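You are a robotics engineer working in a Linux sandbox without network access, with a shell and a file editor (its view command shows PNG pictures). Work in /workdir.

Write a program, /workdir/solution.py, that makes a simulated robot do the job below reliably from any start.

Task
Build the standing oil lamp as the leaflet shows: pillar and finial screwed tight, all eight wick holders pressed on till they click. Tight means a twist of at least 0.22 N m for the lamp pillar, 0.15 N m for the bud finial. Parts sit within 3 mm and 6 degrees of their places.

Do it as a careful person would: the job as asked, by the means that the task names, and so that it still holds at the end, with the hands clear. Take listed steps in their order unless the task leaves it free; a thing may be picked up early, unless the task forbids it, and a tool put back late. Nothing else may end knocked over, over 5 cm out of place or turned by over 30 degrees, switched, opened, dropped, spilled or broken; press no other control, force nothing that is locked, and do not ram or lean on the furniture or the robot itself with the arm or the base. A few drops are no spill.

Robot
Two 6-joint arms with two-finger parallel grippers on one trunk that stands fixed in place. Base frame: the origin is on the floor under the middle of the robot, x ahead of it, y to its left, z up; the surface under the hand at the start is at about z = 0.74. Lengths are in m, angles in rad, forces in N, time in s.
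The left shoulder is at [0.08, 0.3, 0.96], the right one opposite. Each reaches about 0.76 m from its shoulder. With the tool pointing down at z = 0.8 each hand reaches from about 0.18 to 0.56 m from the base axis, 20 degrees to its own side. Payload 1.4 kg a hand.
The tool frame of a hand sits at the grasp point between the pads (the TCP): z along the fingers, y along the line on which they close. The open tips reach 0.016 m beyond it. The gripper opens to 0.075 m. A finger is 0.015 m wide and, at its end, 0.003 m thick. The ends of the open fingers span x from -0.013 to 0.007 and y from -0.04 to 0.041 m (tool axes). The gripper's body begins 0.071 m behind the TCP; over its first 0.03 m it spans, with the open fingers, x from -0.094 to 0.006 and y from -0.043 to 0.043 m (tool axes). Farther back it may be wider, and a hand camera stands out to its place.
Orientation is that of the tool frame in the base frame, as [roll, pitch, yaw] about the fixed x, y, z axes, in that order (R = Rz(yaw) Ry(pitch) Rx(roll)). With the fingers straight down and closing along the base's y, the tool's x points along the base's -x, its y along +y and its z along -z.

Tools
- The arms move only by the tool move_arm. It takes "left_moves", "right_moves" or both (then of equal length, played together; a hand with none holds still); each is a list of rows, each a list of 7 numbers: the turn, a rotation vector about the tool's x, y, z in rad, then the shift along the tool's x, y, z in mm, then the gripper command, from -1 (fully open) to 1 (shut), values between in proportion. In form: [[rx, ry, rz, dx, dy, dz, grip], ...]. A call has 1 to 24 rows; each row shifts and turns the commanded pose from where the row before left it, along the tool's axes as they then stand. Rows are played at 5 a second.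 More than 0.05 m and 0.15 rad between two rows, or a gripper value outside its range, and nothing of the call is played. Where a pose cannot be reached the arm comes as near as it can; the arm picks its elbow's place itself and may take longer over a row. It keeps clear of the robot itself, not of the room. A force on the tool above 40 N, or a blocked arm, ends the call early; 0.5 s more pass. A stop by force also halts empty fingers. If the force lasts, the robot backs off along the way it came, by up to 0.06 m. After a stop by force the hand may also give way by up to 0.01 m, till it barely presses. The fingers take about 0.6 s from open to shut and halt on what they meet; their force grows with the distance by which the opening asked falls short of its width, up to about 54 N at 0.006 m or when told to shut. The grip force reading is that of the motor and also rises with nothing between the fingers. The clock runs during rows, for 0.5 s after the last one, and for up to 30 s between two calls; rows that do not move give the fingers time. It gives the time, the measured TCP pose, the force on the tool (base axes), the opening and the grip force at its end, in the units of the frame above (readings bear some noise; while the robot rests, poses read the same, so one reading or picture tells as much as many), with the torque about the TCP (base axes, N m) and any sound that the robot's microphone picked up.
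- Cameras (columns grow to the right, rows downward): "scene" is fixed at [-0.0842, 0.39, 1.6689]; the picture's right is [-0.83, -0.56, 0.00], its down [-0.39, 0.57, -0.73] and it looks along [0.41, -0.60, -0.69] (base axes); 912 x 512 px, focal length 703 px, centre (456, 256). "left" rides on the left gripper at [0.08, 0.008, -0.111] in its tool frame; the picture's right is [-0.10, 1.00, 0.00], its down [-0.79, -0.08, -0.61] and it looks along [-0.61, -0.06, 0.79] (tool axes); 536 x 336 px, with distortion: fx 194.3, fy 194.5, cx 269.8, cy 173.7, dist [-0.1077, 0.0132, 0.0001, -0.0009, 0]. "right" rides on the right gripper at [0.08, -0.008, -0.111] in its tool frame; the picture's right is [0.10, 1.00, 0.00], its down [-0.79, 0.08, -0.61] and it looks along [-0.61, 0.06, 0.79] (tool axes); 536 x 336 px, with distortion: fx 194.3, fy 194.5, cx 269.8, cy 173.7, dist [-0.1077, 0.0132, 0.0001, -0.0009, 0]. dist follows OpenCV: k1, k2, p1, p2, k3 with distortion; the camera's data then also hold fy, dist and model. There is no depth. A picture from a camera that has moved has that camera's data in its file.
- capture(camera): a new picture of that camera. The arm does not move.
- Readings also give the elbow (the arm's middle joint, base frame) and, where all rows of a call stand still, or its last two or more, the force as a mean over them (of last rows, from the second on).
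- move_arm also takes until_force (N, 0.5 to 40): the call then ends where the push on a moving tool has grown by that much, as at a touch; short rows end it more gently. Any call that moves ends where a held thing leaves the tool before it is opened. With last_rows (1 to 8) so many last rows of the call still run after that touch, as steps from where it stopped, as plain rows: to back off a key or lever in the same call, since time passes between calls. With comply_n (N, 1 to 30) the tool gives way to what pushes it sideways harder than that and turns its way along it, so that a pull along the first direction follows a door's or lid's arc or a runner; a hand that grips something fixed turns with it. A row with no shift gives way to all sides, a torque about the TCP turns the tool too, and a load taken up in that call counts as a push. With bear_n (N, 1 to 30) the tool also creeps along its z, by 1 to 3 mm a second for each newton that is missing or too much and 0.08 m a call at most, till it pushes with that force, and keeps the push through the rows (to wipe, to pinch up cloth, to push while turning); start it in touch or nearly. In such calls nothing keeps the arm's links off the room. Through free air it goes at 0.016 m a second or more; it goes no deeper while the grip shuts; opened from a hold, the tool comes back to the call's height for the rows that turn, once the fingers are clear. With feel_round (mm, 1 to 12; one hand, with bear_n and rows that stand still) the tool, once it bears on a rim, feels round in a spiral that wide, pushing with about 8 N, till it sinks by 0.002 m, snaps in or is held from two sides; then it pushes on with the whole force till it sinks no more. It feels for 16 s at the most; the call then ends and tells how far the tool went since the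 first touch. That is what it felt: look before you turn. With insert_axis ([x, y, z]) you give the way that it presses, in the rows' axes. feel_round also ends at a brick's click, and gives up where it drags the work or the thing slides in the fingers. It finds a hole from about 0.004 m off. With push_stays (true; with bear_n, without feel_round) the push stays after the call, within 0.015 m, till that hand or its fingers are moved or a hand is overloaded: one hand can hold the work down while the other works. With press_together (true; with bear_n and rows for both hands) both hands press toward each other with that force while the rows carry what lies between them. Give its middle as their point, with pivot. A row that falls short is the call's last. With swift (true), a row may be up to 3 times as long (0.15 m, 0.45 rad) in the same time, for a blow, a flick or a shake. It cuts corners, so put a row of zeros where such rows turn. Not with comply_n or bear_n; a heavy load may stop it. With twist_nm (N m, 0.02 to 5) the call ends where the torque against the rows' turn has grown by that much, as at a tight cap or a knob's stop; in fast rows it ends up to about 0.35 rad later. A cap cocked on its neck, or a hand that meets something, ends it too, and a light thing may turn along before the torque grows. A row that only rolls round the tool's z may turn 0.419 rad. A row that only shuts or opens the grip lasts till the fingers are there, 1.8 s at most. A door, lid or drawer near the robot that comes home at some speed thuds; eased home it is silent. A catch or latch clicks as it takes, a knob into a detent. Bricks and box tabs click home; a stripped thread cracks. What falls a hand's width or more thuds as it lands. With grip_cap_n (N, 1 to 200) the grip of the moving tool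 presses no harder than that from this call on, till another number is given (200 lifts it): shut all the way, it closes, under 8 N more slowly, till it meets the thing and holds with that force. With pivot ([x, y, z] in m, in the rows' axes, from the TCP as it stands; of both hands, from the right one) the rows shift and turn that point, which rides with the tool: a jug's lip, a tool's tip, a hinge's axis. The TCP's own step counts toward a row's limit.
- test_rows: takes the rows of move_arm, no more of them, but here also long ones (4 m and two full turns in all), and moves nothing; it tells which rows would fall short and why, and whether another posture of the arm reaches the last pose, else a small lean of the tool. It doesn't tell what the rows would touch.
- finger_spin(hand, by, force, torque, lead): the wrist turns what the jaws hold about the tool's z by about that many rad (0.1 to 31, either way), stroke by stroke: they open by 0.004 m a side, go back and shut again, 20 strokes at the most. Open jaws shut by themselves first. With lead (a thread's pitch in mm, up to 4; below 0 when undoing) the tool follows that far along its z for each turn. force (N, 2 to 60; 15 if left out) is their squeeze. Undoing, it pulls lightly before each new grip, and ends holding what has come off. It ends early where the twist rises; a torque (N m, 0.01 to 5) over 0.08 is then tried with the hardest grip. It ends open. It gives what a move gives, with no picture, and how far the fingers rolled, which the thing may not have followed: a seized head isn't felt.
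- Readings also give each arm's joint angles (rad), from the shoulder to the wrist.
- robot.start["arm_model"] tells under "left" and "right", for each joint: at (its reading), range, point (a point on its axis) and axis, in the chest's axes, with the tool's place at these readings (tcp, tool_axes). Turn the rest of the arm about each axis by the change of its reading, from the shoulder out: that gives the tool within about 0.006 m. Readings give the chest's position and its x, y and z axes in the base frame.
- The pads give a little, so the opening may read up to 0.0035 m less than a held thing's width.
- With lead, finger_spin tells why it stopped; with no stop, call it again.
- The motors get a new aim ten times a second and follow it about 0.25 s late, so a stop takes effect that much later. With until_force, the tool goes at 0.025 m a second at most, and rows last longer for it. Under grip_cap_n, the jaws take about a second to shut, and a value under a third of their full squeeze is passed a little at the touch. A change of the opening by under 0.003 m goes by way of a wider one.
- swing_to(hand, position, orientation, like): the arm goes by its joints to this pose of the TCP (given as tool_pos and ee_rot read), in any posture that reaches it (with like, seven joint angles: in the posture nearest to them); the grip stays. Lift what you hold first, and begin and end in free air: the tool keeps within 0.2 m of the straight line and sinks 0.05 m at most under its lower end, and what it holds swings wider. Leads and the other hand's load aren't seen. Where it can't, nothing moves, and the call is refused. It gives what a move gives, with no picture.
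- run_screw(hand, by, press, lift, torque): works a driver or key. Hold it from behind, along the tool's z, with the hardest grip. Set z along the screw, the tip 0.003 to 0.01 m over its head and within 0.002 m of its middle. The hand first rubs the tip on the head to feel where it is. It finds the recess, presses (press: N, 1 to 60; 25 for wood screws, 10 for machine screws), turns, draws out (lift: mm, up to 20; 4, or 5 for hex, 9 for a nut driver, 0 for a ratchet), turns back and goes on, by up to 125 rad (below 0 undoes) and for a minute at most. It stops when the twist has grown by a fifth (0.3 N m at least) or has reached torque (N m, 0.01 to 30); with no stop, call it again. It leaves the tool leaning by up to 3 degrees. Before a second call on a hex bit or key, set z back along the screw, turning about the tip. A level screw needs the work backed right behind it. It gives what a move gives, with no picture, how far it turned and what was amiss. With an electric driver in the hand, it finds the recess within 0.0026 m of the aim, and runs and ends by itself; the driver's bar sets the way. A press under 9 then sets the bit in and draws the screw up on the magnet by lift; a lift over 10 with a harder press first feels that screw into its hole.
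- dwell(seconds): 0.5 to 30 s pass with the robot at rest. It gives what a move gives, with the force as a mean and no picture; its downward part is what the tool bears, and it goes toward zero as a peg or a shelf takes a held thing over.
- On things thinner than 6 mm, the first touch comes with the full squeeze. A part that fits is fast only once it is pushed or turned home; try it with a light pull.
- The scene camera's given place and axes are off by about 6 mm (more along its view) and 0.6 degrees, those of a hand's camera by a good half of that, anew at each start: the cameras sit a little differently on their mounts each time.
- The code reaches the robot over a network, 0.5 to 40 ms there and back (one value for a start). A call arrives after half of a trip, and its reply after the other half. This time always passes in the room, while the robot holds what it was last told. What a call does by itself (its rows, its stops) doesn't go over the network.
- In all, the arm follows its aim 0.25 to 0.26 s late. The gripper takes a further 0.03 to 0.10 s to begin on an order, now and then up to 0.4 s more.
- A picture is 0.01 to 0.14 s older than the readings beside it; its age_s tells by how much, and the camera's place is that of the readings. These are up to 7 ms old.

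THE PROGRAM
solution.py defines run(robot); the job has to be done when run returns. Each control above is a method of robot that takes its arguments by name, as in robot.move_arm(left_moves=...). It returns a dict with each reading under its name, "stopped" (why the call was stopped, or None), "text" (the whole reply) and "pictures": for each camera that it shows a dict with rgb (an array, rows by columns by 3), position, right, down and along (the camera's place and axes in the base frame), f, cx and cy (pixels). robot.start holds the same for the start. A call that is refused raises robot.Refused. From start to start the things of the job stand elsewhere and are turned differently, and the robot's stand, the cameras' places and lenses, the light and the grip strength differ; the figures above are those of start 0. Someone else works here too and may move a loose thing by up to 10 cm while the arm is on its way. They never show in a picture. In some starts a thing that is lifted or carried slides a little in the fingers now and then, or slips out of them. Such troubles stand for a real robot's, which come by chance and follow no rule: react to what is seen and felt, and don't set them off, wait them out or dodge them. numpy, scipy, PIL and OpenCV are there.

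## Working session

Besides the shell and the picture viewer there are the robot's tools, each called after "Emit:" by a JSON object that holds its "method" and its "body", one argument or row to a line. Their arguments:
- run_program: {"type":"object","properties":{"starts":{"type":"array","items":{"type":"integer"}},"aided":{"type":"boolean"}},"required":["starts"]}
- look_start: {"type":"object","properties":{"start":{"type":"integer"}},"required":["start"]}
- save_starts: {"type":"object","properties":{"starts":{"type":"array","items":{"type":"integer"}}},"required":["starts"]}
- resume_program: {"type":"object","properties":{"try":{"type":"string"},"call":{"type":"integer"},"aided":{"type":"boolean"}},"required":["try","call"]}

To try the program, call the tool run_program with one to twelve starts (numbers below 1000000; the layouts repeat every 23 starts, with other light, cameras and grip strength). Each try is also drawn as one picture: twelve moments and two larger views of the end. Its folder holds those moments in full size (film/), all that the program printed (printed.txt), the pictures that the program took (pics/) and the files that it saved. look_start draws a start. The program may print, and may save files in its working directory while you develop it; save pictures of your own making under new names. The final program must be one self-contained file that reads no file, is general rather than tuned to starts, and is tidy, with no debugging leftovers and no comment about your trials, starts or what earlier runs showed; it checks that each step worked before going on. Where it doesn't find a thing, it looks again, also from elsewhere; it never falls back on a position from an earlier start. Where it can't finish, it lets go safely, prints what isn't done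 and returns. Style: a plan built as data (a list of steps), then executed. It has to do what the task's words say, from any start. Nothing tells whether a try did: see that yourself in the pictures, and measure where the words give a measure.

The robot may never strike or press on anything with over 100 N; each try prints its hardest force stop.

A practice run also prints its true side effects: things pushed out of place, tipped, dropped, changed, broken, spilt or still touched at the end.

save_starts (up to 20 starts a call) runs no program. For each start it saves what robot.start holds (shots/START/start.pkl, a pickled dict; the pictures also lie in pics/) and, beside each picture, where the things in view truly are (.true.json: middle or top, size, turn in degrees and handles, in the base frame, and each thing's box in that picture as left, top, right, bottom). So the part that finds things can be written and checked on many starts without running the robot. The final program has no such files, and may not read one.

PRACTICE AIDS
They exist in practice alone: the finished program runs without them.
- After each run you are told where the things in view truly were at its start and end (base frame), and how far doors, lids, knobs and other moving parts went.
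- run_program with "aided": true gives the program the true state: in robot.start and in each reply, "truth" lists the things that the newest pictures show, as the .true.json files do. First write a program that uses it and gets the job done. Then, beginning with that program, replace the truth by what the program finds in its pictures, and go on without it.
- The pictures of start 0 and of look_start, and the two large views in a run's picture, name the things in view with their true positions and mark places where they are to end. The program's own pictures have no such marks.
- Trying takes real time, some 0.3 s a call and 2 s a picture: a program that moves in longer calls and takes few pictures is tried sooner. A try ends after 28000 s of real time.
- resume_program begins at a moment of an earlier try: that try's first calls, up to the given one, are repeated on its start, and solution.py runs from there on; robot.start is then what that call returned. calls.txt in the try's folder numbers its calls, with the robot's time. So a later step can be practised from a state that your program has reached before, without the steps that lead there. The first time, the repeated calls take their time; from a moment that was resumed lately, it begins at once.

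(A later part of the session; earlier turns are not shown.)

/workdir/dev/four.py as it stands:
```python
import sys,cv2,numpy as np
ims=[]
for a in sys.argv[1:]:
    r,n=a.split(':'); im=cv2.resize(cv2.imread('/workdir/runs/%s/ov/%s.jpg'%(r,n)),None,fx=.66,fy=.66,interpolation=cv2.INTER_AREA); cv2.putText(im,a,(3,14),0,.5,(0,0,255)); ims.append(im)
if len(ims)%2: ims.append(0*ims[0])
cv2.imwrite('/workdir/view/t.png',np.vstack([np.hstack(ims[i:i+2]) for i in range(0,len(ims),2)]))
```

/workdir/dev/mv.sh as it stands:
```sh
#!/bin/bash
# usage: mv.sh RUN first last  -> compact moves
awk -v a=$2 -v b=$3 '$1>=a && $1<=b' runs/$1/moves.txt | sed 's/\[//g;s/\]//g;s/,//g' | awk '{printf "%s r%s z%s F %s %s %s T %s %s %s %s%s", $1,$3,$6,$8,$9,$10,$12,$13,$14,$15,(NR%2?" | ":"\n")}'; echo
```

```bash
cd /workdir; cat src/a_base.py
```

```text
import cv2
import numpy as np
from scipy import ndimage
from scipy.spatial.transform import Rotation

MM = 1e-3
DEG = np.pi / 180
TABLE_Z = 0.74
UP = np.array([0.0, 0.0, 1.0])


# ---------------------------------------------------------------- geometry

def rot(vector):
    return cv2.Rodrigues(np.asarray(vector, float))[0]


def rotvec(matrix):
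    return Rotation.from_matrix(matrix[:3, :3]).as_rotvec()


def pose(position=(0, 0, 0), axes=np.eye(3)):
    result = np.eye(4)
    result[:3, :3], result[:3, 3] = axes, position
    return result


def pose_from_axes(position, x, y, z):
    u, _, v = np.linalg.svd(np.array([x, y, z], float).T)
    return pose(position, u @ v)


def inverse(frame):
    return pose(-frame[:3, :3].T @ frame[:3, 3], frame[:3, :3].T)


def apply(frame, points):
    return np.asarray(points) @ frame[:3, :3].T + frame[:3, 3]


def apply_each(frames, points):
    return points @ np.swapaxes(frames[..., :3, :3], -1, -2) + frames[..., None, :3, 3]


def shifted(frames, shift):
    result = np.array(frames)
    result[..., :3, 3] += shift
    return result


def raised(frames, height):
    return shifted(frames, UP * height)


def turn_about(point, vector):
    """The motion that turns space about a line through a point."""
    axes = rot(vector)
    return pose(point - axes @ point, axes)


def between(a, b, share):
    axes = a[:3, :3] @ rot(share * rotvec(inverse(a) @ b))
    return pose(a[:3, 3] + share * (b[:3, 3] - a[:3, 3]), axes)


def unit(vectors):
    return vectors / (np.linalg.norm(vectors, axis=-1, keepdims=True) + 1e-12)


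def length(vectors):
    return np.linalg.norm(vectors, axis=-1)


def wrap(angle, period=2 * np.pi):
    return (angle + period / 2) % period - period / 2


def heading(vector):
    return np.arctan2(vector[1], vector[0])


def along(angle):
    return np.array([np.cos(angle), np.sin(angle), 0.0])


def turns(axis, angles):
    """Poses turned about the x, y or z axis (0, 1, 2), one for each angle."""
    angles, a, b = np.asarray(angles, float), (axis + 1) % 3, (axis + 2) % 3
    frames = np.tile(np.eye(4), angles.shape + (1, 1))
    frames[..., a, a] = frames[..., b, b] = np.cos(angles)
    frames[..., b, a], frames[..., a, b] = np.sin(angles), -np.sin(angles)
    return frames


def tool_turns(yaw, tilt=0.0, roll=0.0):
    """Fingers down with the gripper's body toward yaw, leaning toward yaw by tilt, rolled about the fingers."""
    return turns(2, yaw) @ turns(1, np.pi - np.asarray(tilt)) @ turns(2, roll)


def grid(*ranges):
    """All combinations of the ranges' values, one array for each range."""
    return [values.ravel() for values in np.meshgrid(*ranges, indexing="ij")]


def thin(points, cell):
    return points[np.unique(np.floor(points / cell).astype(int), axis=0, return_index=True)[1]]


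def segment_distance(points, a, b):
    share = np.clip(np.sum((points - a) * (b - a), -1) / np.sum((b - a) ** 2, -1), 0, 1)
    return length(points - a - share[..., None] * (b - a))


# ---------------------------------------------------------------- the arm as it really stands

class ArmModel:
    """Kinematics of one arm, and the errors between its readings and its true pose."""

    MOVING = [0, 1, 3, 4, 5, 6]
    UPPER, FORE, WRIST, CRANK, ELBOW_BEND = 0.264, 0.2522, 0.074, 0.02, 0.2402
    HAND = np.array([0.044, 0.0, 0.1663])
    # joint zeros (6), camera turn (3), camera shift (3), sag per N m (joints 2 to 5), play (joints 4 and 5),
    # the base's lean (2) and shift (3)
    PRIOR = np.r_[np.zeros(12), np.array([0.05, 0.09, 0.25, 0.5, 0.1, 0.08]) * DEG, np.zeros(5)]
    SPREAD = np.r_[[3 * DEG] * 6, [0.35 * DEG] * 3, [4 * MM] * 3, np.array([0.02, 0.04, 0.15, 0.2, 0.05, 0.05]) * DEG,
                   [0.5 * DEG] * 2, 8 * MM, 8 * MM, 4 * MM]
    JITTER = np.array([0.08, 0.04, 0.05, 0.08, 0.12, 0.12]) * DEG

    def __init__(self, start, side):
        model, chest = start["arm_model"][side], np.array(start["chest position"])
        self.side, self.mirror = side, 1 if side == "right" else -1
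        self.at = np.array(model["at"])[self.MOVING]
        self.limits = np.array(model["range"])[self.MOVING]
        self.points = np.array(model["point"])[self.MOVING] + chest
        self.axes = unit(np.array(model["axis"])[self.MOVING])
        self.home = pose_from_axes(model["tcp"] + chest, *model["tool_axes"])
        self.base = np.r_[self.points[0, :2], self.points[1, 2]]
        self.mount = inverse(self.read(start)) @ camera_pose(start["pictures"][side])
        self.errors = self.PRIOR.copy()

    def read(self, reply):
        axes = Rotation.from_euler("xyz", reply[self.side + "_ee_rot"]).as_matrix()
        return pose(reply[self.side + "_tool_pos"], axes)

    def angles(self, reply):
        return np.array(reply[self.side + "_joint angles"])[self.MOVING]

    def chain(self, q):
        """The tool's pose, and a point and the axis of each joint."""
        frame, points, axes = np.eye(4), [], []
        for point, axis, angle in zip(self.points, self.axes, q - self.at):
            points.append(apply(frame, point))
            axes.append(frame[:3, :3] @ axis)
            frame = frame @ turn_about(point, axis * angle)
        return frame @ self.home, np.array(points), np.array(axes)

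    def solve(self, tools):
        """Joint angles for tool poses, and whether the arm is long enough for them."""
        tools = np.asarray(tools)
        wrist = tools[..., :3, 3] - tools[..., :3, :3] @ self.HAND - self.base
        bearing = np.arctan2(wrist[..., 1], wrist[..., 0])
        c, s = np.cos(bearing)[..., None], np.sin(bearing)[..., None]
        out = c * tools[..., 0, :3] + s * tools[..., 1, :3]
        side = c * tools[..., 1, :3] - s * tools[..., 0, :3]
        pitch = np.arctan2(out[..., 2], tools[..., 2, 2]) % (2 * np.pi)
        u = length(wrist[..., :2]) - self.CRANK - self.WRIST * np.sin(pitch)
        v = wrist[..., 2] - self.WRIST * np.cos(pitch)
        stretch = (u * u + v * v - self.UPPER ** 2 - self.FORE ** 2) / (2 * self.UPPER * self.FORE)
        bend = np.arccos(np.clip(stretch, -1, np.cos(3 * DEG)))
        shoulder = np.arctan2(u, v) - np.arctan2(self.FORE * np.sin(bend), self.UPPER + self.FORE * np.cos(bend))
        elbow = bend + self.ELBOW_BEND
        q = np.stack([self.mirror * bearing, shoulder, elbow, pitch - shoulder - elbow,
                      np.pi / 2 - self.mirror * np.arcsin(np.clip(side[..., 2], -1, 1)),
                      self.mirror * np.arctan2(side[..., 0], side[..., 1])], -1)
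        return q, abs(stretch) < 1

    def postures(self, tools):
        """Joint angles as they would read at true tool poses, and how far they keep from the joints' limits."""
        q, reached = self.solve(inverse(self.stand()) @ tools)
        q = q - self.errors[:6]
        return q, np.where(reached, self.margin(q), -1.0)

    def margin(self, q):
        limits = np.minimum(q - self.limits[:, 0], self.limits[:, 1] - q).min(-1)
        return np.minimum(limits, (q[..., 2] - self.ELBOW_BEND - 2 * DEG) / 2)

    def within(self, q, margin):
        return np.clip(q, self.limits[:, 0] + margin, self.limits[:, 1] - margin)

    def tools(self, q):
        """True tool poses and skeletons for joint angles as read."""
        tools, skeletons = self.forward(q + self.errors[:6])
        return self.stand() @ tools, apply(self.stand(), skeletons)

    def forward(self, q):
        """Tool poses for arrays of joint angles, and the arm's skeleton: shoulder, elbow, wrist, the wrist's motor."""
        bearing, shoulder, elbow, wrist, swing, roll = np.moveaxis(np.asarray(q)[..., None], -2, 0)
        out = np.concatenate([np.cos(bearing), self.mirror * np.sin(bearing), 0 * bearing], -1)
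        side = np.cross(UP, out)

        def way(pitch):
            return np.sin(pitch) * out + np.cos(pitch) * UP

        pitch = shoulder + elbow + wrist
        first = self.base + self.CRANK * out
        second = first + self.UPPER * way(shoulder)
        third = second + self.FORE * way(shoulder + elbow - self.ELBOW_BEND)
        centre = third + self.WRIST * way(pitch)
        z = np.sin(swing) * way(pitch) + self.mirror * np.cos(swing) * side
        x, y = way(pitch + np.pi / 2), np.cross(z, way(pitch + np.pi / 2))
        x, y = np.cos(roll) * x + self.mirror * np.sin(roll) * y, np.cos(roll) * y - self.mirror * np.sin(roll) * x
        tools = np.zeros(out.shape[:-1] + (4, 4))
        tools[..., :3, :3], tools[..., 3, 3] = np.stack([x, y, z], -1), 1
        tools[..., :3, 3] = centre + tools[..., :3, :3] @ self.HAND
        return tools, np.stack([first, second, third, centre, centre + 0.06 * way(pitch - np.pi / 2)], -2)

    def error_terms(self, q):
        """How the error figures add up to each joint's error in this posture."""
        tool, points, axes = self.chain(q)
        wrist = apply(tool, -self.HAND)
        masses = [(1.4, (points[1] + points[2]) / 2), (1.0, (points[2] + points[3]) / 2),
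                  (0.45, 0.7 * wrist + 0.3 * points[3]), (0.9, wrist + 0.053 * tool[:3, 2])]
        terms = np.zeros((6, len(self.PRIOR)))
        terms[:, :6] = np.eye(6)
        for j in range(1, 5):
            moment = sum(mass * (centre - points[j]) for mass, centre in masses[j - 1:])
            torque = 9.81 * (axes[j, 1] * moment[0] - axes[j, 0] * moment[1])
            terms[j, 11 + j] = torque
            if j >= 3:
                terms[j, 13 + j] = np.tanh(torque / 0.03)
        return terms

    def stand(self):
        return shifted(turn_about(self.base, np.r_[self.errors[18:20], 0]), self.errors[20:23])

    def correction(self, q, slack=0.0):
        """The motion that takes the pose as read to the true pose."""
        true = self.stand() @ self.chain(q + self.error_terms(q) @ self.errors + slack)[0]
        return true @ inverse(self.chain(q)[0])

    def camera_in_tool(self):
        return self.mount @ pose(self.errors[9:12], rot(self.errors[6:9]))

    def twists(self, q, camera):
        """The camera's twist (turn, then shift at the origin) for each error figure and for each joint."""
        terms = self.error_terms(q)
        _, points, axes = self.chain(q + terms @ self.errors)
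        points, axes = apply(self.stand(), points), axes @ self.stand()[:3, :3].T
        joints = np.vstack([axes.T, np.cross(points, axes).T])
        figures = joints @ terms
        figures[:, 6:9] = np.vstack([camera[:3, :3], np.cross(camera[:3, 3], camera[:3, :3].T).T])
        figures[3:, 9:12] = camera[:3, :3]
        figures[:, 18:20] = np.vstack([np.eye(3), np.cross(self.base, np.eye(3)).T])[:, :2]
        figures[3:, 20:23] = np.eye(3)
        return figures, joints


# ---------------------------------------------------------------- pictures

def camera_pose(picture):
    return pose_from_axes(picture["position"], picture["right"], picture["down"], picture["along"])


def blur(image, sigma):
    return cv2.GaussianBlur(image, (0, 0), sigma)


def grown(mask, pixels):
    """A mask widened by so many pixels, or narrowed if that is negative."""
    disc = cv2.getStructuringElement(cv2.MORPH_ELLIPSE, (2 * abs(pixels) + 1,) * 2)
    return (cv2.dilate if pixels > 0 else cv2.erode)(np.uint8(mask), disc) > 0


def sample(image, pixels, outside=0.0):
    """Bilinear values of an image at an array of pixels."""
    flat = np.asarray(pixels, np.float32).reshape(-1, 2)
    padded = np.zeros((len(flat) // 512 + 1, 512, 2), np.float32)
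    padded.reshape(-1, 2)[:len(flat)] = flat
    values = cv2.remap(image, padded, None, cv2.INTER_LINEAR, borderValue=(outside,) * 4)
    return values.reshape(-1, *image.shape[2:])[:len(flat)].reshape(np.shape(pixels)[:-1] + image.shape[2:])


class View:
    """A picture with its camera's pose. Its pixels are sorted into table, warm (brass, wood) and pale (paper)."""

    def __init__(self, picture, arm=None, reply=None):
        self.rgb = np.asarray(picture["rgb"]).astype(np.float32)
        self.focal = np.array([picture["f"], picture.get("fy", picture["f"])])
        self.centre = np.array([picture["cx"], picture["cy"]], float)
        self.dist = np.array(picture.get("dist", np.zeros(5)), float)
        self.given = self.camera = camera_pose(picture)
        self.arm, self.slack = arm, np.zeros(6)
        if arm:
            self.q, self.gap = arm.angles(reply), reply[arm.side + "_finger_gap"]
            self.place()
        red, green, blue = np.moveaxis(np.log(blur(self.rgb, 0.8) + 6), 2, 0)
        teal = (green - red > 0.15) & (blue - red > 0.1) & (green - blue > -0.12)
        hue, light = np.median([(blue - red)[teal], green[teal]], 1) if teal.sum() > 200 else (0.35, 4.9)
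        self.table = (blue - red > 0.45 * hue) & (green - red > 0.12) & (green - blue > -0.12)
        self.warm = (green - blue > 0.2) & ~self.table
        self.pale = (green > light + 0.2) & ~self.warm & ~self.table

    def place(self):
        """Put the camera where the arm's model says that it was."""
        arm = self.arm
        self.tool = arm.correction(self.q, self.slack) @ self.given @ inverse(arm.mount)
        self.camera = self.tool @ arm.camera_in_tool()

    @property
    def eye(self):
        return self.camera[:3, 3]

    def project(self, points):
        local = (points - self.eye) @ self.camera[:3, :3]
        x, y = np.moveaxis(local[..., :2] / np.maximum(local[..., 2:], 1e-4), -1, 0)
        k1, k2, p1, p2, _ = self.dist
        r2 = np.minimum(x * x + y * y, 6.0)
        scale = 1 + r2 * (k1 + k2 * r2)
        bent = [x * scale + 2 * p1 * x * y + p2 * (r2 + 2 * x * x), y * scale + p1 * (r2 + 2 * y * y) + 2 * p2 * x * y]
        return np.clip(np.stack(bent, -1) * self.focal + self.centre, -9e3, 9e3)

    def region(self, corners):
        """The pixels within a flat polygon in space."""
        rim = np.linspace(corners, np.roll(corners, -1, 0), 60, axis=1).reshape(-1, 3)
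        local = apply(inverse(self.camera), rim)
        local[:, 2] = np.maximum(local[:, 2], length(local[:, :2]) / 2.4)
        mask = np.zeros(self.table.shape, np.uint8)
        return cv2.fillPoly(mask, [np.int32(self.project(apply(self.camera, local)) * 16)], 1, shift=4) > 0

    def inside(self, pixels, border=2):
        rows, columns = self.rgb.shape[:2]
        return np.all((pixels > border) & (pixels < np.array([columns, rows]) - 1 - border), -1)


# ---------------------------------------------------------------- the table's grain as a reference

class TableMap:
    """A mosaic of the table top's grain. Matching pictures by it calibrates the arms and places each picture."""

    CELL, ORIGIN, SHAPE = 1.25 * MM, np.array([-0.05, -1.0]), (800, 1400)
    HALF_PATCH, STRIDE = 18, 24

    def __init__(self):
        self.total = np.zeros(self.SHAPE, np.float32)
        self.weight = np.zeros(self.SHAPE, np.float32)

    @classmethod
    def points(cls, cells):
        xy = cls.ORIGIN + np.asarray(cells) * cls.CELL
        return np.concatenate([xy, np.full(xy.shape[:-1] + (1,), TABLE_Z)], -1)

    @classmethod
    def grain(cls, view):
        """The view's band-passed table grain seen from straight above, and the weight of each cell."""
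        coarse = cls.points(np.moveaxis(np.mgrid[1.5:cls.SHAPE[0]:4, 1.5:cls.SHAPE[1]:4], 0, -1))
        pixels = cv2.resize(view.project(coarse).astype(np.float32), cls.SHAPE[::-1])
        distance = length(coarse - view.eye)
        sharp = np.clip(1.25 - distance ** 1.5 / np.sqrt(view.eye[2] - TABLE_Z) / view.focal[0] / (3.2 * MM), 0, 1)
        clear = cv2.erode(view.table.astype(np.uint8), np.ones((7, 7)), borderValue=0).astype(np.float32)
        weight = (cv2.remap(clear, pixels, None, cv2.INTER_LINEAR) > 0.99) * cv2.resize(
            sharp.astype(np.float32), cls.SHAPE[::-1])
        mask = (weight > 0).astype(np.float32)
        shade = cv2.remap(blur(np.log(view.rgb.sum(2) + 9), 0.5), pixels, None, cv2.INTER_LINEAR) * mask
        fine, broad = (blur(shade, sigma) / (blur(mask, sigma) + 1e-6) for sigma in (1.0, 3.2))
        return np.clip(fine - broad, -0.015, 0.015) * mask, weight

    @classmethod
    def match(cls, first, second, reach):
        """Table points in the first grain picture, the same in the second, and how sure each pair is."""
        (a, mask_a), (b, mask_b) = [np.float32([image, weight > 0]) for image, weight in (first, second)]
        half, steps = cls.HALF_PATCH, int(np.ceil(reach / cls.CELL)) + 1
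        edge = half + steps
        cover = cv2.blur(mask_a * mask_b, (2 * half + 1,) * 2)[edge:-edge:cls.STRIDE, edge:-edge:cls.STRIDE]
        found = []
        for i, j in np.argwhere(cover > 0.4) * cls.STRIDE + edge:
            patch = np.s_[i - half:i + half + 1, j - half:j + half + 1]
            window = np.s_[i - edge:i + edge + 1, j - edge:j + edge + 1]
            cross, own, other, area = (cv2.matchTemplate(big, small, cv2.TM_CCORR) for big, small in (
                (b[window], a[patch]), (mask_b[window], a[patch] ** 2),
                (b[window] ** 2, mask_a[patch]), (mask_b[window], mask_a[patch])))
            score = cross / np.sqrt(np.maximum(own * other, 1e-10)) * (area > 0.25 * a[patch].size)
            sure = score * np.sqrt(np.maximum(area, 0) / a[patch].size)
            u, v = np.unravel_index(sure.argmax(), sure.shape)
            if sure[u, v] < 0.33 or not (0 < u < 2 * steps and 0 < v < 2 * steps):
                continue
            fine = [np.clip((low - high) / (2 * min(low + high - 2 * top, -1e-6)), -1, 1)
                    for low, top, high in (score[u - 1:u + 2, v], score[u, v - 1:v + 2])]
            middle = np.argwhere(mask_a[patch] * mask_b[patch] > 0).mean(0) + (i - half, j - half)
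            found.append([*middle, *(middle + (u - steps, v - steps) + fine), sure[u, v]])
        found = np.array(found).reshape(-1, 5)
        return cls.points(found[:, :2]), cls.points(found[:, 2:4]), found[:, 4]

    @staticmethod
    def ground(view, local):
        """Where rays (as points in the camera's frame) meet the table, and how that moves with the camera's twist."""
        rays = local @ view.camera[:3, :3].T
        points = view.eye + rays * ((TABLE_Z - view.eye[2]) / rays[:, 2:])
        slide = np.zeros((len(rays), 2, 3))
        slide[:, 0, 0] = slide[:, 1, 1] = 1
        slide[:, :, 2] = -rays[:, :2] / rays[:, 2:]
        return points[:, :2], np.concatenate([np.cross(points[:, None], slide), slide], 2)

    def calibrate(self, views, reaches=(0.04, 0.025, 0.01, 0.004, 0.003)):
        """Fit the arms' errors so that all views agree on the grain. Returns how many matches agree."""
        for reach in reaches:
            agreeing = self._adjust(views, self._link(views, reach), reach)
        self.total[:], self.weight[:] = 0, 0
        for view in views:
            self.add(self.grain(view))
        return agreeing

    def _link(self, views, reach):
        grains = [(np.float16(image), weight > 0) for image, weight in map(self.grain, views)]
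        seen, links = [mask[::8, ::8] for _, mask in grains], []
        for i, view in enumerate(views):
            shared = [np.sum(seen[i] & seen[j]) for j in range(i)]
            for j in set(np.argsort(shared)[-4:]) | set(range(max(i - 2, 0), i)):
                a, b, sure = self.match(grains[i], grains[j], reach)
                if len(sure) >= 4:
                    links.append((i, j, apply(inverse(view.camera), a), apply(inverse(views[j].camera), b), sure))
        return links

    def _adjust(self, views, links, reach):
        arms = list({view.arm.side: view.arm for view in views}.values())
        count = len(ArmModel.PRIOR)
        spread = np.r_[np.tile(ArmModel.SPREAD, len(arms)), np.tile(ArmModel.JITTER, len(views))]
        agreeing = 0
        for scale in np.geomspace(reach / 2, max(reach / 16, 0.5 * MM), 10):
            twists = np.zeros((len(views), 6, len(spread)))
            for i, view in enumerate(views):
                first, own = count * arms.index(view.arm), count * len(arms) + 6 * i
                twists[i, :, first:first + count], twists[i, :, own:own + 6] = view.arm.twists(view.q, view.camera)
            offset = np.concatenate([arm.errors - arm.PRIOR for arm in arms] + [view.slack for view in views])
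            normal, pull, agreeing = np.diag(spread ** -2), offset / spread ** 2, 0
            for i, j, a, b, sure in links:
                (here, move_a), (there, move_b) = self.ground(views[i], a), self.ground(views[j], b)
                miss = length(here - there)
                weight = np.repeat(sure ** 2 / (1 + (miss / scale) ** 2) ** 2 / (1.5 * scale) ** 2, 2)
                move, both = np.concatenate([move_a, -move_b], 2).reshape(-1, 12), np.vstack([twists[i], twists[j]])
                normal += both.T @ ((move.T * weight) @ move) @ both
                pull += both.T @ ((move.T * weight) @ (here - there).ravel())
                agreeing += np.sum(miss < MM)
            step = -np.linalg.solve(normal, pull)
            for k, arm in enumerate(arms):
                arm.errors = arm.errors + step[count * k:count * (k + 1)]
            for view, change in zip(views, step[count * len(arms):].reshape(-1, 6)):
                view.slack = view.slack + change
                view.place()
        return agreeing

    def add(self, grain):
        self.total += grain[0] * grain[1] ** 2
        self.weight += grain[1] ** 2

    def register(self, view):
        """Correct a hand camera's pose by the mosaic, and add the picture to it. True if they matched."""
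        mosaic = (self.total / (self.weight + 1e-6), self.weight)
        a, b, sure = self.match(self.grain(view), mosaic, 5 * MM)
        local, spread, miss = apply(inverse(view.camera), a), 1.5 * ArmModel.JITTER, np.zeros(0)
        for scale in np.geomspace(3 * MM, 0.5 * MM, 8) if len(sure) >= 6 else ():
            here, move = self.ground(view, local)
            miss = length(here - b[:, :2])
            weight = np.repeat(sure ** 2 / (1 + (miss / scale) ** 2) ** 2 / scale ** 2, 2)
            move = move.reshape(-1, 6) @ view.arm.twists(view.q, view.camera)[1]
            view.slack = view.slack - np.linalg.solve(
                (move.T * weight) @ move + np.diag(spread ** -2),
                (move.T * weight) @ (here - b[:, :2]).ravel() + view.slack / spread ** 2)
            view.place()
        if np.sum(miss < MM) < 6:
            view.slack = np.zeros(6)
            view.place()
            return False
        self.add(self.grain(view))
        return True
```

```bash
cd /workdir; cat src/b_shapes.py src/c_room.py; OMP_NUM_THREADS=1 python3 dev/four.py 031_start20:1387 031_start20:1378 031_start20:1602 031_start20:1593
```

```text
from a_base import *
from scipy.spatial import ConvexHull


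# ---------------------------------------------------------------- the lamp's parts

class Shape:
    """A turned part, given by its profile in mm (radius, height), with beaks drawn out of its rim if it has any."""

    def __init__(self, name, profile, grip, beaks=0, beak=None, pins=(0, 0)):
        self.name, self.beaks = name, beaks
        self.grip_height, self.grip_width = np.array(grip) * MM
        self.profile = np.array(profile, float) * MM
        self.height, self.base_radius = self.profile[:, 1].max(), self.profile[1, 0]
        pieces = [np.linspace(a, b, int(length(b - a) / (3 * MM)) + 1, endpoint=False)
                  for a, b in zip(self.profile, self.profile[1:])]
        radii, heights = np.vstack(pieces + [self.profile[-1:]]).T[:, :, None]
        count = 180 if beaks else 96 if radii.max() > 30 * MM else 48
        angles = np.arange(count) * 2 * np.pi / count
        heights = heights + 0 * angles
        if beaks:
            reach, half_width, rise, power = beak
            point = np.clip(1 - abs(wrap(angles, 2 * np.pi / beaks)) / (half_width * DEG), 0, 1) ** power
            share = np.clip((radii - radii.max()) / (9 * MM) + 1, 0, 1) * point
            radii, heights = radii + share * reach * MM, heights + share * rise * MM
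        self.grid = np.stack([radii * np.cos(angles), radii * np.sin(angles), heights], -1)
        self.radius = float(length(self.grid[..., :2]).max())
        low, high = self.grid[:-1], self.grid[1:]
        self.quads = np.stack([low, np.roll(low, -1, 1), np.roll(high, -1, 1), high], 2)
        self.middles = self.quads.mean(2)
        self.normals = unit(np.cross(self.quads[:, :, 2] - self.quads[:, :, 0],
                                     self.quads[:, :, 3] - self.quads[:, :, 1]))
        self.pins = [(pins[0] * along(2 * np.pi * k / beaks) + pins[1] * UP) * MM for k in range(beaks)]
        pins = [pin + UP * height * MM + along(angle) * 1.8 * MM
                for pin in self.pins for height in (2, 6) for angle in np.arange(4) * np.pi / 2]
        self.cloud = np.vstack([thin(self.grid[:len(pieces[0]) - 1:-1].reshape(-1, 3), 3.5 * MM), *pins])
        self.skin = thin(self.grid.reshape(-1, 3), max(self.radius / 14, 1.2 * MM))
        self.hull = np.array([along(angle) * self.radius + UP * height
                              for angle in np.arange(8) * np.pi / 4 for height in (0, self.height)])

    def rests(self):
        """The ways in which the part can rest on a level surface, upright first, with its middle over the origin."""
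        if self.radius > 0.04:
            return [np.eye(4)]
        (r, z), (last_r, last_z) = self.profile[1:].T, self.profile[:-1].T
        middle = UP * np.average((z + last_z) / 2, weights=(z - last_z) * (r * r + r * last_r + last_r * last_r))
        section = np.vstack([self.profile, self.profile * (-1, 1)])
        hull, found = ConvexHull(section), []
        for ends, (out, up, offset) in zip(section[hull.simplices], hull.equations):
            spots = np.sort((ends - middle[::2]) @ (-up, out))
            if out > -1e-6 and spots[0] < 0.5 * MM and spots[1] > -0.5 * MM and spots[1] - spots[0] > 2.5 * MM:
                frame = turns(1, np.arctan2(out, -up))
                found.append(shifted(frame, -apply(frame, middle) * (1, 1, 0) - UP * offset))
        return sorted(found, key=lambda frame: -frame[2, 2])

    def distance(self, points):
        """Roughly, from points in the part's frame to the cylinder round it."""
        return np.maximum(length(points[..., :2]) - self.radius, abs(points[..., 2] - self.height / 2) - self.height / 2)

    def outline(self, view, frame):
        """Points of the part (in its own frame) on its outline in a view, and the outward normals in the picture."""
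        eye = apply(inverse(frame), view.eye)
        front = np.sum(self.normals * (eye - self.middles), -1) > 0
        k, j = np.nonzero(front[:-1] != front[1:])
        m, n = np.nonzero(front != np.roll(front, -1, 1))
        ends = np.vstack([self.quads[k, j, 2:], self.quads[m, n, 1:3]])
        hidden = np.vstack([self.middles[k + front[k, j], j], self.middles[m, (n + front[m, n]) % front.shape[1]]])
        pixels = view.project(apply(frame, ends))
        middle, run = pixels.mean(1), pixels[:, 1] - pixels[:, 0]
        normals = unit(run[:, ::-1] * (1, -1))
        normals *= np.sign(np.sum(normals * (middle - view.project(apply(frame, hidden))), 1))[:, None]
        keep = view.inside(middle, 5)
        if keep.any():
            corner = middle[keep].min(0) - 4
            mask = self.paint(view, frame, corner, middle[keep].max(0) + 4 - corner, 2, front)
            keep &= sample(mask, (middle + normals - corner) * 2) < 0.5
        return ends.mean(1)[keep], normals[keep], np.minimum(length(run), 2.0)[keep]

    def paint(self, view, frame, corner, size, zoom=1, front=None):
        """The part's silhouette within a window of the view."""
        if front is None:
            front = np.sum(self.normals * (apply(inverse(frame), view.eye) - self.middles), -1) > 0
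        mask = np.zeros(np.ceil(np.asarray(size)[::-1] * zoom).astype(int), np.float32)
        for quad in np.int32((view.project(apply(frame, self.quads[front])) - corner) * zoom * 16):
            cv2.fillConvexPoly(mask, quad, 1.0, shift=4)
        return mask


def dish_profile(rim, rim_height, height):
    """Only a dish's bright lip counts as its outline: the wall below mirrors the table."""
    return [(0, rim_height - 1.6), (rim - 1, rim_height - 1.5), (rim, rim_height - 0.8), (rim - 0.7, rim_height),
            (rim - 9, 3), (12.2, 3), (12.2, height), (0, height)]


FOOT = Shape("foot", [(0, 2), (65.3, 2), (65.3, 7.2), (61.3, 11.6), (56, 14), (42, 21.5), (21.5, 28), (21.5, 32),
                      (3.7, 32), (3.9, 113), (3, 114), (0, 114)], (70, 7.6))
DRIP_PLATE = Shape("drip plate", dish_profile(53.4, 12.1, 24), (15.5, 25.4))
KNOP = Shape("knop", [(0, 0), (12.8, 0), (12.8, 3), (21.5, 14.7), (21.5, 19), (12.8, 27), (12.6, 30), (0, 30)],
             (14, 43))
RING = Shape("ribbed ring", [(0, 0), (14.5, 0), (17.3, 2.7), (17.3, 15), (15, 17.6), (0, 17.6)], (12.5, 34.6))
PILLAR = Shape("pillar", [(0, 0), (16, 0), (16, 5), (11.8, 9), (11.8, 33), (17.2, 37), (17.2, 40.2), (2.9, 40.2),
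                          (3, 127), (2, 128), (0, 128)], (68, 6))
FIVE_DISH = Shape("five-beaked dish", dish_profile(63.4, 12.1, 24), (15.5, 25.4), 5, (13.6, 10.9, 0.85, 1.05), (45, 4))
BALUSTER = Shape("baluster", [(0, 0), (12.4, 0), (12.4, 2), (8.5, 6.4), (15.4, 14.5), (15.4, 17.6), (9.2, 28),
                              (12.4, 30), (12.4, 32), (0, 32)], (14, 31))
THREE_DISH = Shape("three-beaked dish", dish_profile(45.1, 12.4, 22), (15.5, 25.4), 3, (14.1, 15.9, 0.9, 1.35), (26, 4))
FINIAL = Shape("finial", [(0, 0), (13.4, 0), (13.4, 12.5), (7, 15.5), (12, 21), (12.9, 27), (7.1, 38.4), (1, 48),
                          (0, 48)], (25, 26))
HOLDER = Shape("wick holder", [(0, 0), (6.85, 0), (6.85, 16.7), (3.8, 20.2), (1.9, 20.5), (2.8, 24.3), (1.1, 31),
                               (0, 31)], (13, 13.7))
SHAPES = (FOOT, DRIP_PLATE, KNOP, RING, PILLAR, FIVE_DISH, BALUSTER, THREE_DISH, FINIAL, HOLDER)


class Thing:
    """A part and where it is. While it is held, in_hand is its pose in the tool's frame, and rest is how it stood."""

    def __init__(self, shape, frame):
        self.shape, self.frame, self.in_hand, self.rest = shape, frame, None, None

    @property
    def position(self):
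        return self.frame[:3, 3]

    @property
    def middle(self):
        return apply(self.frame, UP * min(self.shape.grip_height, self.shape.height / 2))

    @property
    def points(self):
        return apply(self.frame, self.shape.cloud)

    @property
    def upright(self):
        return self.frame[2, 2] > 0.9

    @property
    def yaw(self):
        return heading(self.frame[:, 0])


def edge_image(view):
    """Colour channels in which the outlines of brass stand out more than its highlights."""
    if not hasattr(view, "edges"):
        red, green, blue = np.moveaxis(np.sqrt(blur(view.rgb, 0.5) + 4), 2, 0)
        view.edges = np.dstack([red - blue, 1.5 * (green - (red + blue) / 2), 0.2 * (red + green + blue) / 3])
    return view.edges


def find_edges(view, pixels, normals, reach):
    """For outline points, how far out along their normals the edge lies (pixels), and how clear it is."""
    steps = np.arange(-reach - 1, reach + 1.01, 0.5)
    strip = sample(edge_image(view), pixels[:, None] + steps[:, None] * normals[:, None])
    slope = length(strip[:, 2:] - strip[:, :-2])
    left, peak, right = slope[:, :-2], slope[:, 1:-1], slope[:, 2:]
    score = (peak >= left) * (peak > right) * np.minimum(peak, 0.6) * np.exp(-0.7 * (steps[2:-2] / reach) ** 2)
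    rows, best = np.arange(len(pixels)), score.argmax(1)
    left, peak, right = left[rows, best], peak[rows, best], right[rows, best]
    offset = steps[2:-2][best] + 0.25 * (left - right) / np.minimum(left + right - 2 * peak, -1e-6)
    return offset, np.clip((peak - 0.06) / 0.25, 0, 1) * (score[rows, best] > 0)
from b_shapes import *


# ---------------------------------------------------------------- the room that an arm takes up

class Solid:
    """Convex blocks, given by their corners in mm, with a table of distances to them."""

    def __init__(self, blocks, cell):
        blocks = [np.array(block, float) * MM for block in blocks]
        self.blocks, self.corners, self.cell = blocks, np.vstack(blocks), cell
        self.low = self.corners.min(0) - 0.045
        self.last = np.int32((self.corners.max(0) + 0.045 - self.low) / cell)
        filled = np.zeros(self.last + 1, bool)
        for block in blocks:
            first, last = (np.int32((end - self.low) / cell) for end in (block.min(0), block.max(0) + 2 * cell))
            window = tuple(slice(a, b) for a, b in zip(first, last))
            points, planes = np.moveaxis(np.mgrid[window], 0, -1) * cell + self.low, ConvexHull(block).equations
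            filled[window] |= np.all([points @ plane[:3] + plane[3] < cell / 3 for plane in planes], 0)
        inner, outer = (np.float32(ndimage.distance_transform_edt(mask)) for mask in (filled, ~filled))
        self.table = (outer - inner) * cell

    def distance(self, points):
        cells = np.clip(np.int32((points - self.low) / self.cell + 0.5), 0, self.last)
        return self.table[cells[..., 0], cells[..., 1], cells[..., 2]]


def slabs(*levels):
    """Corners of a block from its sections (z, x from, x to, y from, y to)."""
    return [(x, y, z) for z, *sides in levels for x in sides[:2] for y in sides[2:]]


FINGER = Solid([slabs((16, -8, 6.5, 0, 3), (0, -20, 6.5, 0, 5), (-20, -35, 6.5, 0, 10)),
                slabs((-20, -35, 6.5, 0, 10), (-38, -55, 6.5, 0, 17)),
                slabs((-38, -55, 6.5, 0, 17), (-52, -94, 6.5, 0, 23), (-64, -94, 6.5, 0, 15))], MM)
PALM = Solid([slabs((-64, -94, 6.5, -43, 43), (-101, -94, 6.5, -43, 43)),
              [(-44 + 31 * np.cos(a), 31 * np.sin(a), z) for a in np.arange(8) * np.pi / 4 for z in (-95, -200)],
              slabs((-100, -96, -60, -18, 18), (-136, -96, -60, -18, 18)),
              slabs((-125, -44, 90, -16, 16), (-139, -44, 90, -16, 16)),
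              [(x, y, z) for x, z in ((95, -113), (113, -133), (93, -149), (76, -129)) for y in (-22, 22)]], 2 * MM)


def hand_corners(gap):
    finger = FINGER.corners + (0, gap / 2, 0)
    return np.vstack([finger, finger * (1, -1, 1), PALM.corners])


def hand_distance(local, gap):
    """Distance from points in the tool frame to the hand."""
    beside = np.stack([local[..., 0], abs(local[..., 1]) - gap / 2, local[..., 2]], -1)
    return np.minimum(FINGER.distance(beside), PALM.distance(local))


TRUNK_MIDDLE, TRUNK_SIZE = np.array([0.0, 0.0, 0.83]), np.array([0.33, 0.9, 0.1])
TRUNK_EDGES = np.vstack([np.linspace(a, b, 113 if a[1] != b[1] else 14) for side in (-0.45, 0.45) for a, b in (
    ((0.165, -0.45, 0.83 + side / 9), (0.165, 0.45, 0.83 + side / 9)), ((0.165, side, 0.78), (0.165, side, 0.88)),
    ((0.06, side, 0.78), (0.165, side, 0.78)), ((0.06, side, 0.88), (0.165, side, 0.88)))])


def trunk_distance(corners):
    return (abs(corners - TRUNK_MIDDLE) - TRUNK_SIZE / 2).max(-1).min(-1)


def behind_trunk(eyes, points):
    return trunk_distance(np.linspace(eyes, points, 24, axis=-2)) < 0.003


def own_clearance(model, q, gap):
    """For arrays of joint angles, how far the hand keeps from the table, the trunk and its own arm.

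    The further a place is from the fingertips, the less exactly it is known, and the more room it is given.
    The robot itself keeps off the trunk by its readings, so the poses as read must be clear of it too.
    """
    (tools, skeletons), own = model.tools(q), hand_corners(gap)
    corners, read = apply_each(tools, own), model.forward(q)[0]
    trunk = trunk_distance(apply_each(read, own))
    near = np.float32(read[trunk < 0.04])
    edges = hand_distance((np.float32(TRUNK_EDGES) - near[:, None, :3, 3]) @ near[:, :3, :3], gap).min(-1)
    trunk[trunk < 0.04] = np.minimum(trunk[trunk < 0.04], edges + 0.002)
    return np.min([(corners[..., 2] - TABLE_Z - 0.018 * length(own)).min(-1) + 0.002,
                   trunk, trunk_distance(corners) + 0.015,
                   segment_distance(corners, skeletons[:, :1], skeletons[:, 1:2]).min(-1) - 0.055,
                   segment_distance(corners, model.base, model.base - 0.1 * UP).min(-1) - 0.075], 0)


def clearance(model, q, gap, points, load=None):
    """For arrays of joint angles, how far the arm, its hand and its load keep from points."""
    tools, skeletons = model.tools(q)
    corners, room = apply_each(tools, hand_corners(gap)), np.full(len(q), 0.04)
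    tall = thin(points[points[:, 2] > TABLE_Z + 0.09], 0.012)
    for part in np.array_split(np.arange(len(q)), len(q) // 30 + 1) if len(q) else ():
        def near(cloud, places, reach):
            return np.float32(cloud[np.all((cloud > places.min((0, 1)) - reach) & (cloud < places.max((0, 1)) + reach), 1)])

        frames = np.float32(tools[part])
        local = (near(points, corners[part], 0.12 if load else 0.04) - frames[:, None, :3, 3]) @ frames[:, :3, :3]
        found = [hand_distance(local, gap) - 0.02 * np.minimum(length(local), 0.2)]
        beside = near(tall, skeletons[part], 0.1)
        for link, radius in enumerate((0.055, 0.06, 0.045, 0.042)):
            found.append(segment_distance(beside, skeletons[part, link, None], skeletons[part, link + 1, None]) - radius)
        if load:
            found.append(load.shape.distance(apply(inverse(load.in_hand), local)))
            found.append(apply_each(tools[part] @ load.in_hand, load.shape.hull)[..., 2] - TABLE_Z)
        room[part] = np.concatenate(found, 1).min(1, initial=0.04)
    return room
```

View /workdir/view/t.png

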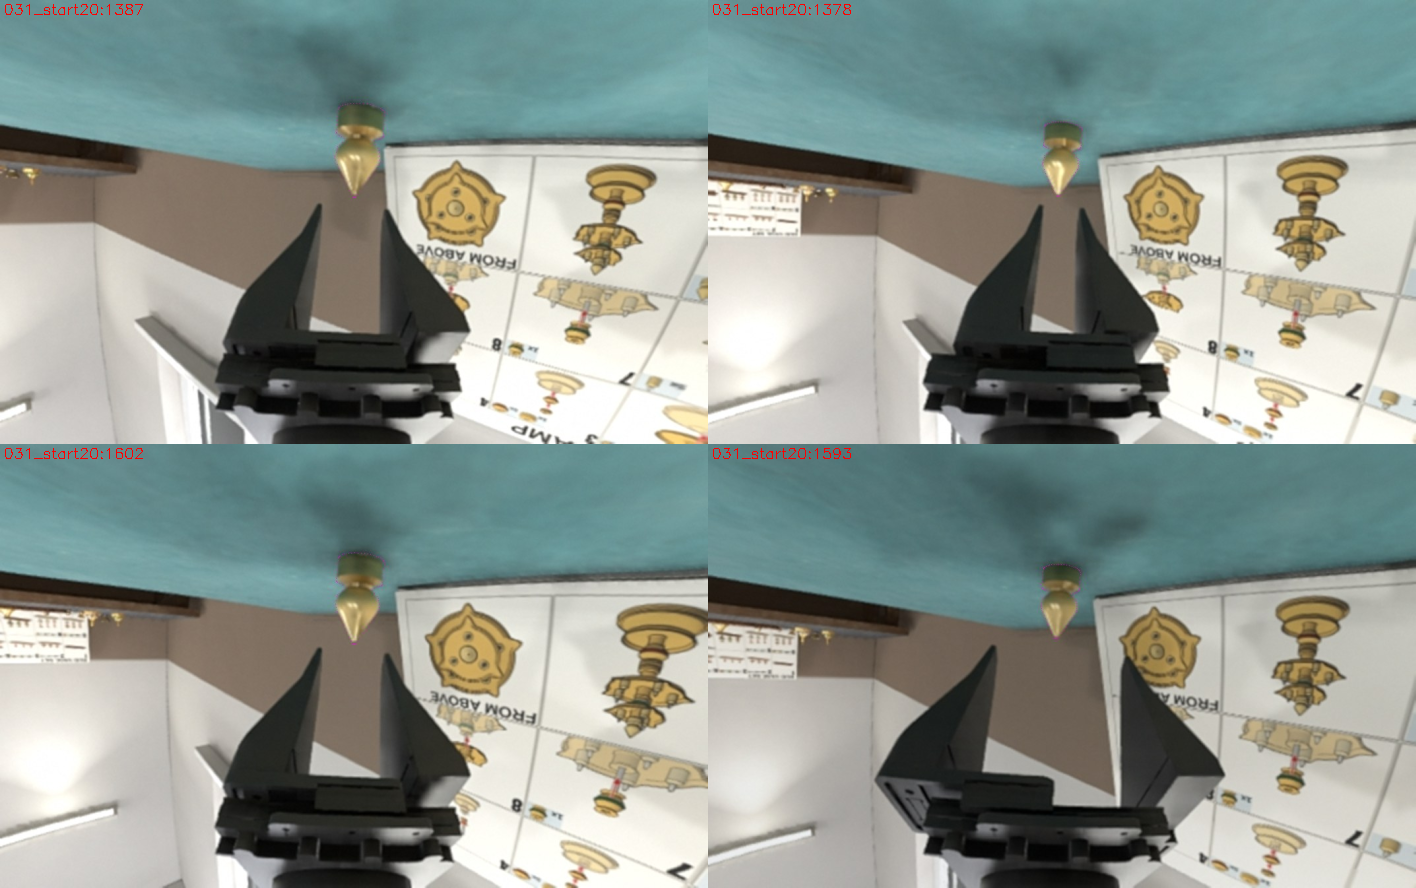

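```bash
cd /workdir; awk '$1>=1305 && $1<=1345' runs/031_start9/log.txt | cut -c1-200; dev/mv.sh 031_start9 1327 1343; echo; awk '$1>=2115 && $1<=2158' runs/031_start13/log.txt | cut -c1-200; dev/mv.sh 031_start13 2140 2158
```

```text
1306 2219  press(6.7) -> None [590.4  48.4 967.6] F[-1.3, -0.5, 5.3]
1306 2219 lower(T[583.4  39.  965.1]/t40 0.009) -> 0.0003495 miss [ 0.   0.5  0.4 -2.5  1.5 -0.3] F[-1.3, -0.5, 5.3] 
1307 2222  !! None snap
1307 2222 press(9) -> None [590.2  47.9 964.7] F[-6.0, 2.9, 3.1]
1307 2222 release(L)
1309 2225 check_seat(L wick h@[588.7  38.1 944. ]/72)
1313 2229   look(L) -> v1313 slack[-0.2  0.3  0.5  1.1  0.3  0.4]
1313 2229   fit foot@[563.5  43.4 740. ]/-0 15 [v1313] share 0.75 d [ 0.1 -0.8 -0. ] r [ 0. -0. -0.]
1313 2229   fit five-b@[563.9  43.5 884.2]/-3 6 [v1313] share 0.81 d [0.3 0.2 0.2] r [-0.  -0.  -0.2]
1313 2229   fit three-@[563.7  42.7 939.7]/-134 3 [v1313] share 0.78 d [ 0.2 -0.7 -0.3] r [-0.   0.  -0.2]
1313 2229  look_at_lamp(L) -> v1313 off [-0.1  0.2  0.1]
1313 2229  fit wick h@[588.8  37.2 944.9]/72 1 [v1313] share 0.59 d [-0.  -0.   0.9] r [ 0.  0. -0.]
1313 2229 ===== 15 press holder 3 on the three-beaked dish
1313 2229 fetch(wick h .)
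1313 2230  next_move([wick h@[741. -90. 740.]/0] [R L] .) -> Move(relay R wick h@[741. -90. 740.]/0 c12.0 tilt54) 
1313 2230  inspect(R wick h@[741. -90. 740.]/0)
1314 2234   travel(. T[ 189.4  449.7 1017.4]/t21) -> None miss [ 0.2 -0.5 -0.2  0.2  3.8  0.9]
1316 2238   travel(. T[699.2 -91.6 801.5]/t55) -> None miss [ 0.6 -1.9 -0.3  7.1  0.8 12.3]
1319 2239   look(R) -> v1319 slack[-0.3 -0.4 -0.2 -0.1  0.5 -0.8]
1320 2240   travel(. T[ 712.6 -120.6  801.5]/t55) -> None miss [ 0.5 -1.1  0.9  2.2  2.7  8.8]
1323 2242   look(R) -> v1323 slack[ 0.5 -0.5 -0.5 -0.7 -0.7 -0.2]
1323 2242   fit wick h@[742.1 -90.2 740. ]/-0 1 [v1319 v1323] share 0.89 d [ 1.1 -0.2  0. ] r [ 0.  0. -0.]
1323 2243  next_move([wick h@[742.1 -90.2 740. ]/-0] [R] .) -> Move(relay R wick h@[742.1 -90.2 740. ]/-0 c12.5 tilt54) 
1323 2243  pick(Move(relay R wick h@[742.1 -90.2 740. ]/-0 c12.5 tilt54))
1326 2246    settle(T[710.7 -99.  800. ]/t54 0.002) -> None miss [ 0.1 -0.6 -0.1  0.3 -0.3  3.8]
1327 2247   travel(. T[732.7 -92.2 793.1]/t54) -> None miss [-0.4  0.9  0.1 -3.3 -0.6 -3.2]
1330 2248   look(R) -> v1330 slack[0. 0. 0. 0. 0. 0.]
1330 2248   fit wick h@[742.2 -89.6 740. ]/0 1 [v1330] share 0.82 d [ 0.   0.6 -0. ] r [0. 0. 0.]
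1333 2250   settle(T[732.7 -91.6 787. ]/t54 0.0015) -> None miss [ 0.1 -0.3 -0.   0.6 -1.1  0.3]
1340 2255   lower(T[732.7 -91.6 763. ]/t54 0) -> -0.0005711 miss [ 0.2 -0.1 -0.  -0.3  0.8  0.6] F[-0.4, 0.1, -1.7] 
1341 2256   shut() -> None gap 0.0
1342 2256 TROUBLE the fingers did not close on the part
1342 2256 let_go()
1327 r3 z808. F -3.1 0.5 0.4 T 0.0 -0.1 0.03 g24.2 | 1328 r1 z806.1 F -2.3 -0.8 1.2 T 0.03 -0.05 0.0 g24.2
1329 r1 z806.2 F -0.9 -0.6 0.4 T 0.01 -0.04 0.0 g24.2 | 1331 r2 z795.2 F 0.6 -0.3 -1.6 T -0.01 0.08 0.03 g24.2
1332 r2 z800.5 F -2.2 -0.8 -0.9 T 0.03 -0.09 0.04 g24.2 | 1333 r2 z798.3 F 1.4 0.3 -0.9 T 0.02 0.05 0.01 g24.2
1334 r2 z792.7 F -2.5 -1.4 1.6 T -0.03 0.04 0.06 g24.2 | 1335 r2 z785.3 F -1.8 -0.7 -0.4 T -0.02 0.04 0.04 g24.2
1336 r2 z784.7 F 0.3 -0.2 -1.1 T 0.04 0.0 0.05 g24.2 | 1337 r2 z777.8 F 0.5 -0.1 -2.6 T -0.02 0.02 0.02 g24.2
1338 r2 z773. F 1.0 -1.0 -1.1 T -0.02 0.05 -0.03 g24.2 | 1339 r2 z774.1 F 0.4 0.7 -1.9 T 0.01 0.06 0.01 g24.2
1340 r2 z774. F -0.4 0.1 -1.7 T 0.03 0.04 -0.01 g24.2 | 1341 r3 z774.7 F 0.3 -0.1 -1.5 T 0.0 0.04 0.01 g0.0
1342 r2 z775. F 0.0 0.4 -1.8 T 0.06 0.01 0.01 g24.2 | 1343 r2 z775.2 F 0.2 -0.7 -1.5 T 0.02 0.02 0.02 g33.9


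2117 3518  press(3.5) -> None [553.4  74.6 970.4] F[-6.0, 2.2, 1.0]
2119 3523  press(3.5) -> None [554.7  77.2 970.2] F[-6.3, 2.0, 0.3]
2121 3529  press(3.5) -> None [553.7  74.8 970.2] F[-1.5, 0.5, 6.5]
2121 3529 lower(T[546.4  77.2 962.7]/t38 0.035) -> -0.002943 miss [-0.4 -0.7  0.   3.1  0.7  2.9] F[-1.5, 0.5, 6.5] 
2121 3529 release(L)
2123 3533 check_seat(L three-@[550.1  75.7 940. ]/134)
2126 3535   look(L) -> v2126 slack[-0.3  0.2  0.2  0.3  0.9  0.4]
2126 3535   fit foot@[549.2  75.8 740. ]/-0 13 [v2126] share 0.67 d [-0.8  0.  -0. ] r [ 0. -0. -0.]
2126 3536   fit five-b@[550.   75.6 883.7]/38 6 [v2126] share 0.70 d [ 0.8 -0.1 -0.2] r [-0.  0. -0.]
2126 3536   fit three-@[549.1  75.1 939.4]/133 1 [v2126] share 0.76 d [-0.2 -0.6 -0.6] r [ 0.  -0.  -1.9]
2126 3536  look_at_lamp(L) -> v2126 off [-0.1  0.4  0.4]
2126 3536  fit three-@[549.2  75.8 939.8]/133 1 [v2126] share 0.74 d [-0.  -0.  -0.2] r [ 0. -0.  0.]
2126 3536 ===== 13 press holder 1 on the three-beaked dish
2126 3536 fetch(wick h .)
2126 3583  next_move([wick h@[413.4 -93.3 746.8]/-140 wick h@[424.7  31.3 740. ]/0 wick h@[ 750.  -145.3  740. ]/0] [R L] .) -> Move(relay R wick h@[ 750.  -145.3  740. ]/0 c12.3 tilt54) 
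2126 3583  inspect(R wick h@[ 750.  -145.3  740. ]/0)
2127 3600   travel(. T[ 180.8  441.4 1014.4]/t19) -> None miss [ 0.2 -0.3 -0.   0.3  1.9  1.9]
2129 3605   travel(. T[ 713.  -164.6  801.5]/t55) -> None miss [ 0.3 -1.9  0.2  5.5 -0.8 12.1]
2131 3606   look(R) -> v2131 slack[ 0.6 -0.7 -0.5 -0.2 -0.8 -0.9]
2132 3608   travel(. T[ 710.1 -132.8  801.5]/t55) -> None miss [-0.1 -1.2 -0.9  3.9 -0.7  9.7]
2135 3609   look(R) -> v2135 slack[-1.6 -0.2 -0.3 -0.4  1.2 -0.2]
2135 3609   fit wick h@[ 750.4 -144.3  740. ]/-0 1 [v2131 v2135] share 0.86 d [ 0.4  0.9 -0. ] r [ 0. -0. -0.]
2135 3610  next_move([wick h@[ 750.4 -144.3  740. ]/-0] [R] .) -> Move(relay R wick h@[ 750.4 -144.3  740. ]/-0 c12.3 tilt54) 
2135 3610  pick(Move(relay R wick h@[ 750.4 -144.3  740. ]/-0 c12.3 tilt54))
2138 3613    settle(T[ 718.5 -151.4  799.9]/t54 0.002) -> None miss [ 0.1 -0.4  0.1  0.4  0.2  3.1]
2139 3614   travel(. T[ 740.9 -146.3  793. ]/t54) -> None miss [-0.1  0.4  0.  -0.2  0.2 -1.1]
2142 3615   look(R) -> v2142 slack[-0.3 -0.2 -0.1 -0.1  0.9 -0.2]
2142 3615   fit wick h@[ 750.9 -145.4  739.9]/0 1 [v2142] share 0.82 d [ 0.5 -1.1 -0.1] r [ 0. -0.  0.]
2147 3618   settle(T[ 741.4 -147.4  787. ]/t54 0.0015) -> None miss [ 0.  -0.6  0.2  1.1  0.4  3.6]
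2153 3622   lower(T[ 741.4 -147.4  763. ]/t54 0) -> 0.005383 miss [-0.1  1.   0.1 -2.9 -0.6 -5.4] F[1.0, 0.6, 0.5] 
2155 3623   settle(T[ 741.4 -147.4  763. ]/t54 0.0015) -> None miss [-0.   0.1  0.   0.1  0.4  1. ]
2156 3624   shut() -> None gap 0.0
2157 3625   !! None thud, thud, thud, thud
2157 3625 TROUBLE the fingers did not close on the part
2157 3625 let_go()
2140 r1 z805. F -3.1 -1.1 0.8 T 0.0 -0.06 -0.03 g24.0 | 2141 r1 z805.1 F -3.3 -0.1 -0.3 T 0.02 -0.07 -0.05 g24.0
2143 r2 z802.7 F 1.6 0.1 0.2 T 0.03 -0.04 -0.03 g24.0 | 2144 r2 z795.4 F 1.3 -0.3 -0.9 T -0.02 -0.05 -0.03 g24.0
2145 r2 z801.2 F -6.5 -1.9 0.9 T -0.01 -0.04 0.04 g24.0 | 2146 r2 z791.4 F 5.7 0.8 -0.9 T -0.02 0.03 0.0 g24.0
2147 r2 z794.1 F 1.4 0.5 -1.8 T -0.03 0.01 -0.06 g24.0 | 2148 r2 z792.2 F -5.2 -1.5 1.1 T 0.05 0.1 0.03 g24.0
2149 r2 z783.2 F -2.5 0.0 0.4 T 0.03 0.06 -0.01 g24.0 | 2150 r2 z781.5 F -7.1 -0.1 1.8 T 0.05 0.05 0.02 g24.0
2151 r2 z778.9 F -6.3 -1.1 0.8 T 0.02 0.03 0.0 g24.0 | 2152 r2 z771.3 F 4.2 1.1 -0.6 T 0.0 0.07 0.05 g24.0
2153 r2 z779.2 F 1.0 0.6 0.5 T 0.04 -0.04 0.04 g24.0 | 2154 r2 z772.7 F -6.3 -2.1 0.9 T -0.01 0.01 -0.01 g24.0
2155 r2 z772.7 F -1.1 0.0 -1.1 T 0.04 -0.05 0.03 g24.0 | 2156 r3 z770. F 7.0 0.7 -0.6 T 0.0 0.0 0.04 g0.0
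2157 r2 z771.9 F 5.0 0.3 -2.7 T 0.01 -0.01 0.0 g24.1 | 2158 r2 z770.9 F -2.3 -1.1 -0.4 T 0.03 0.05 0.04 g34.1
```

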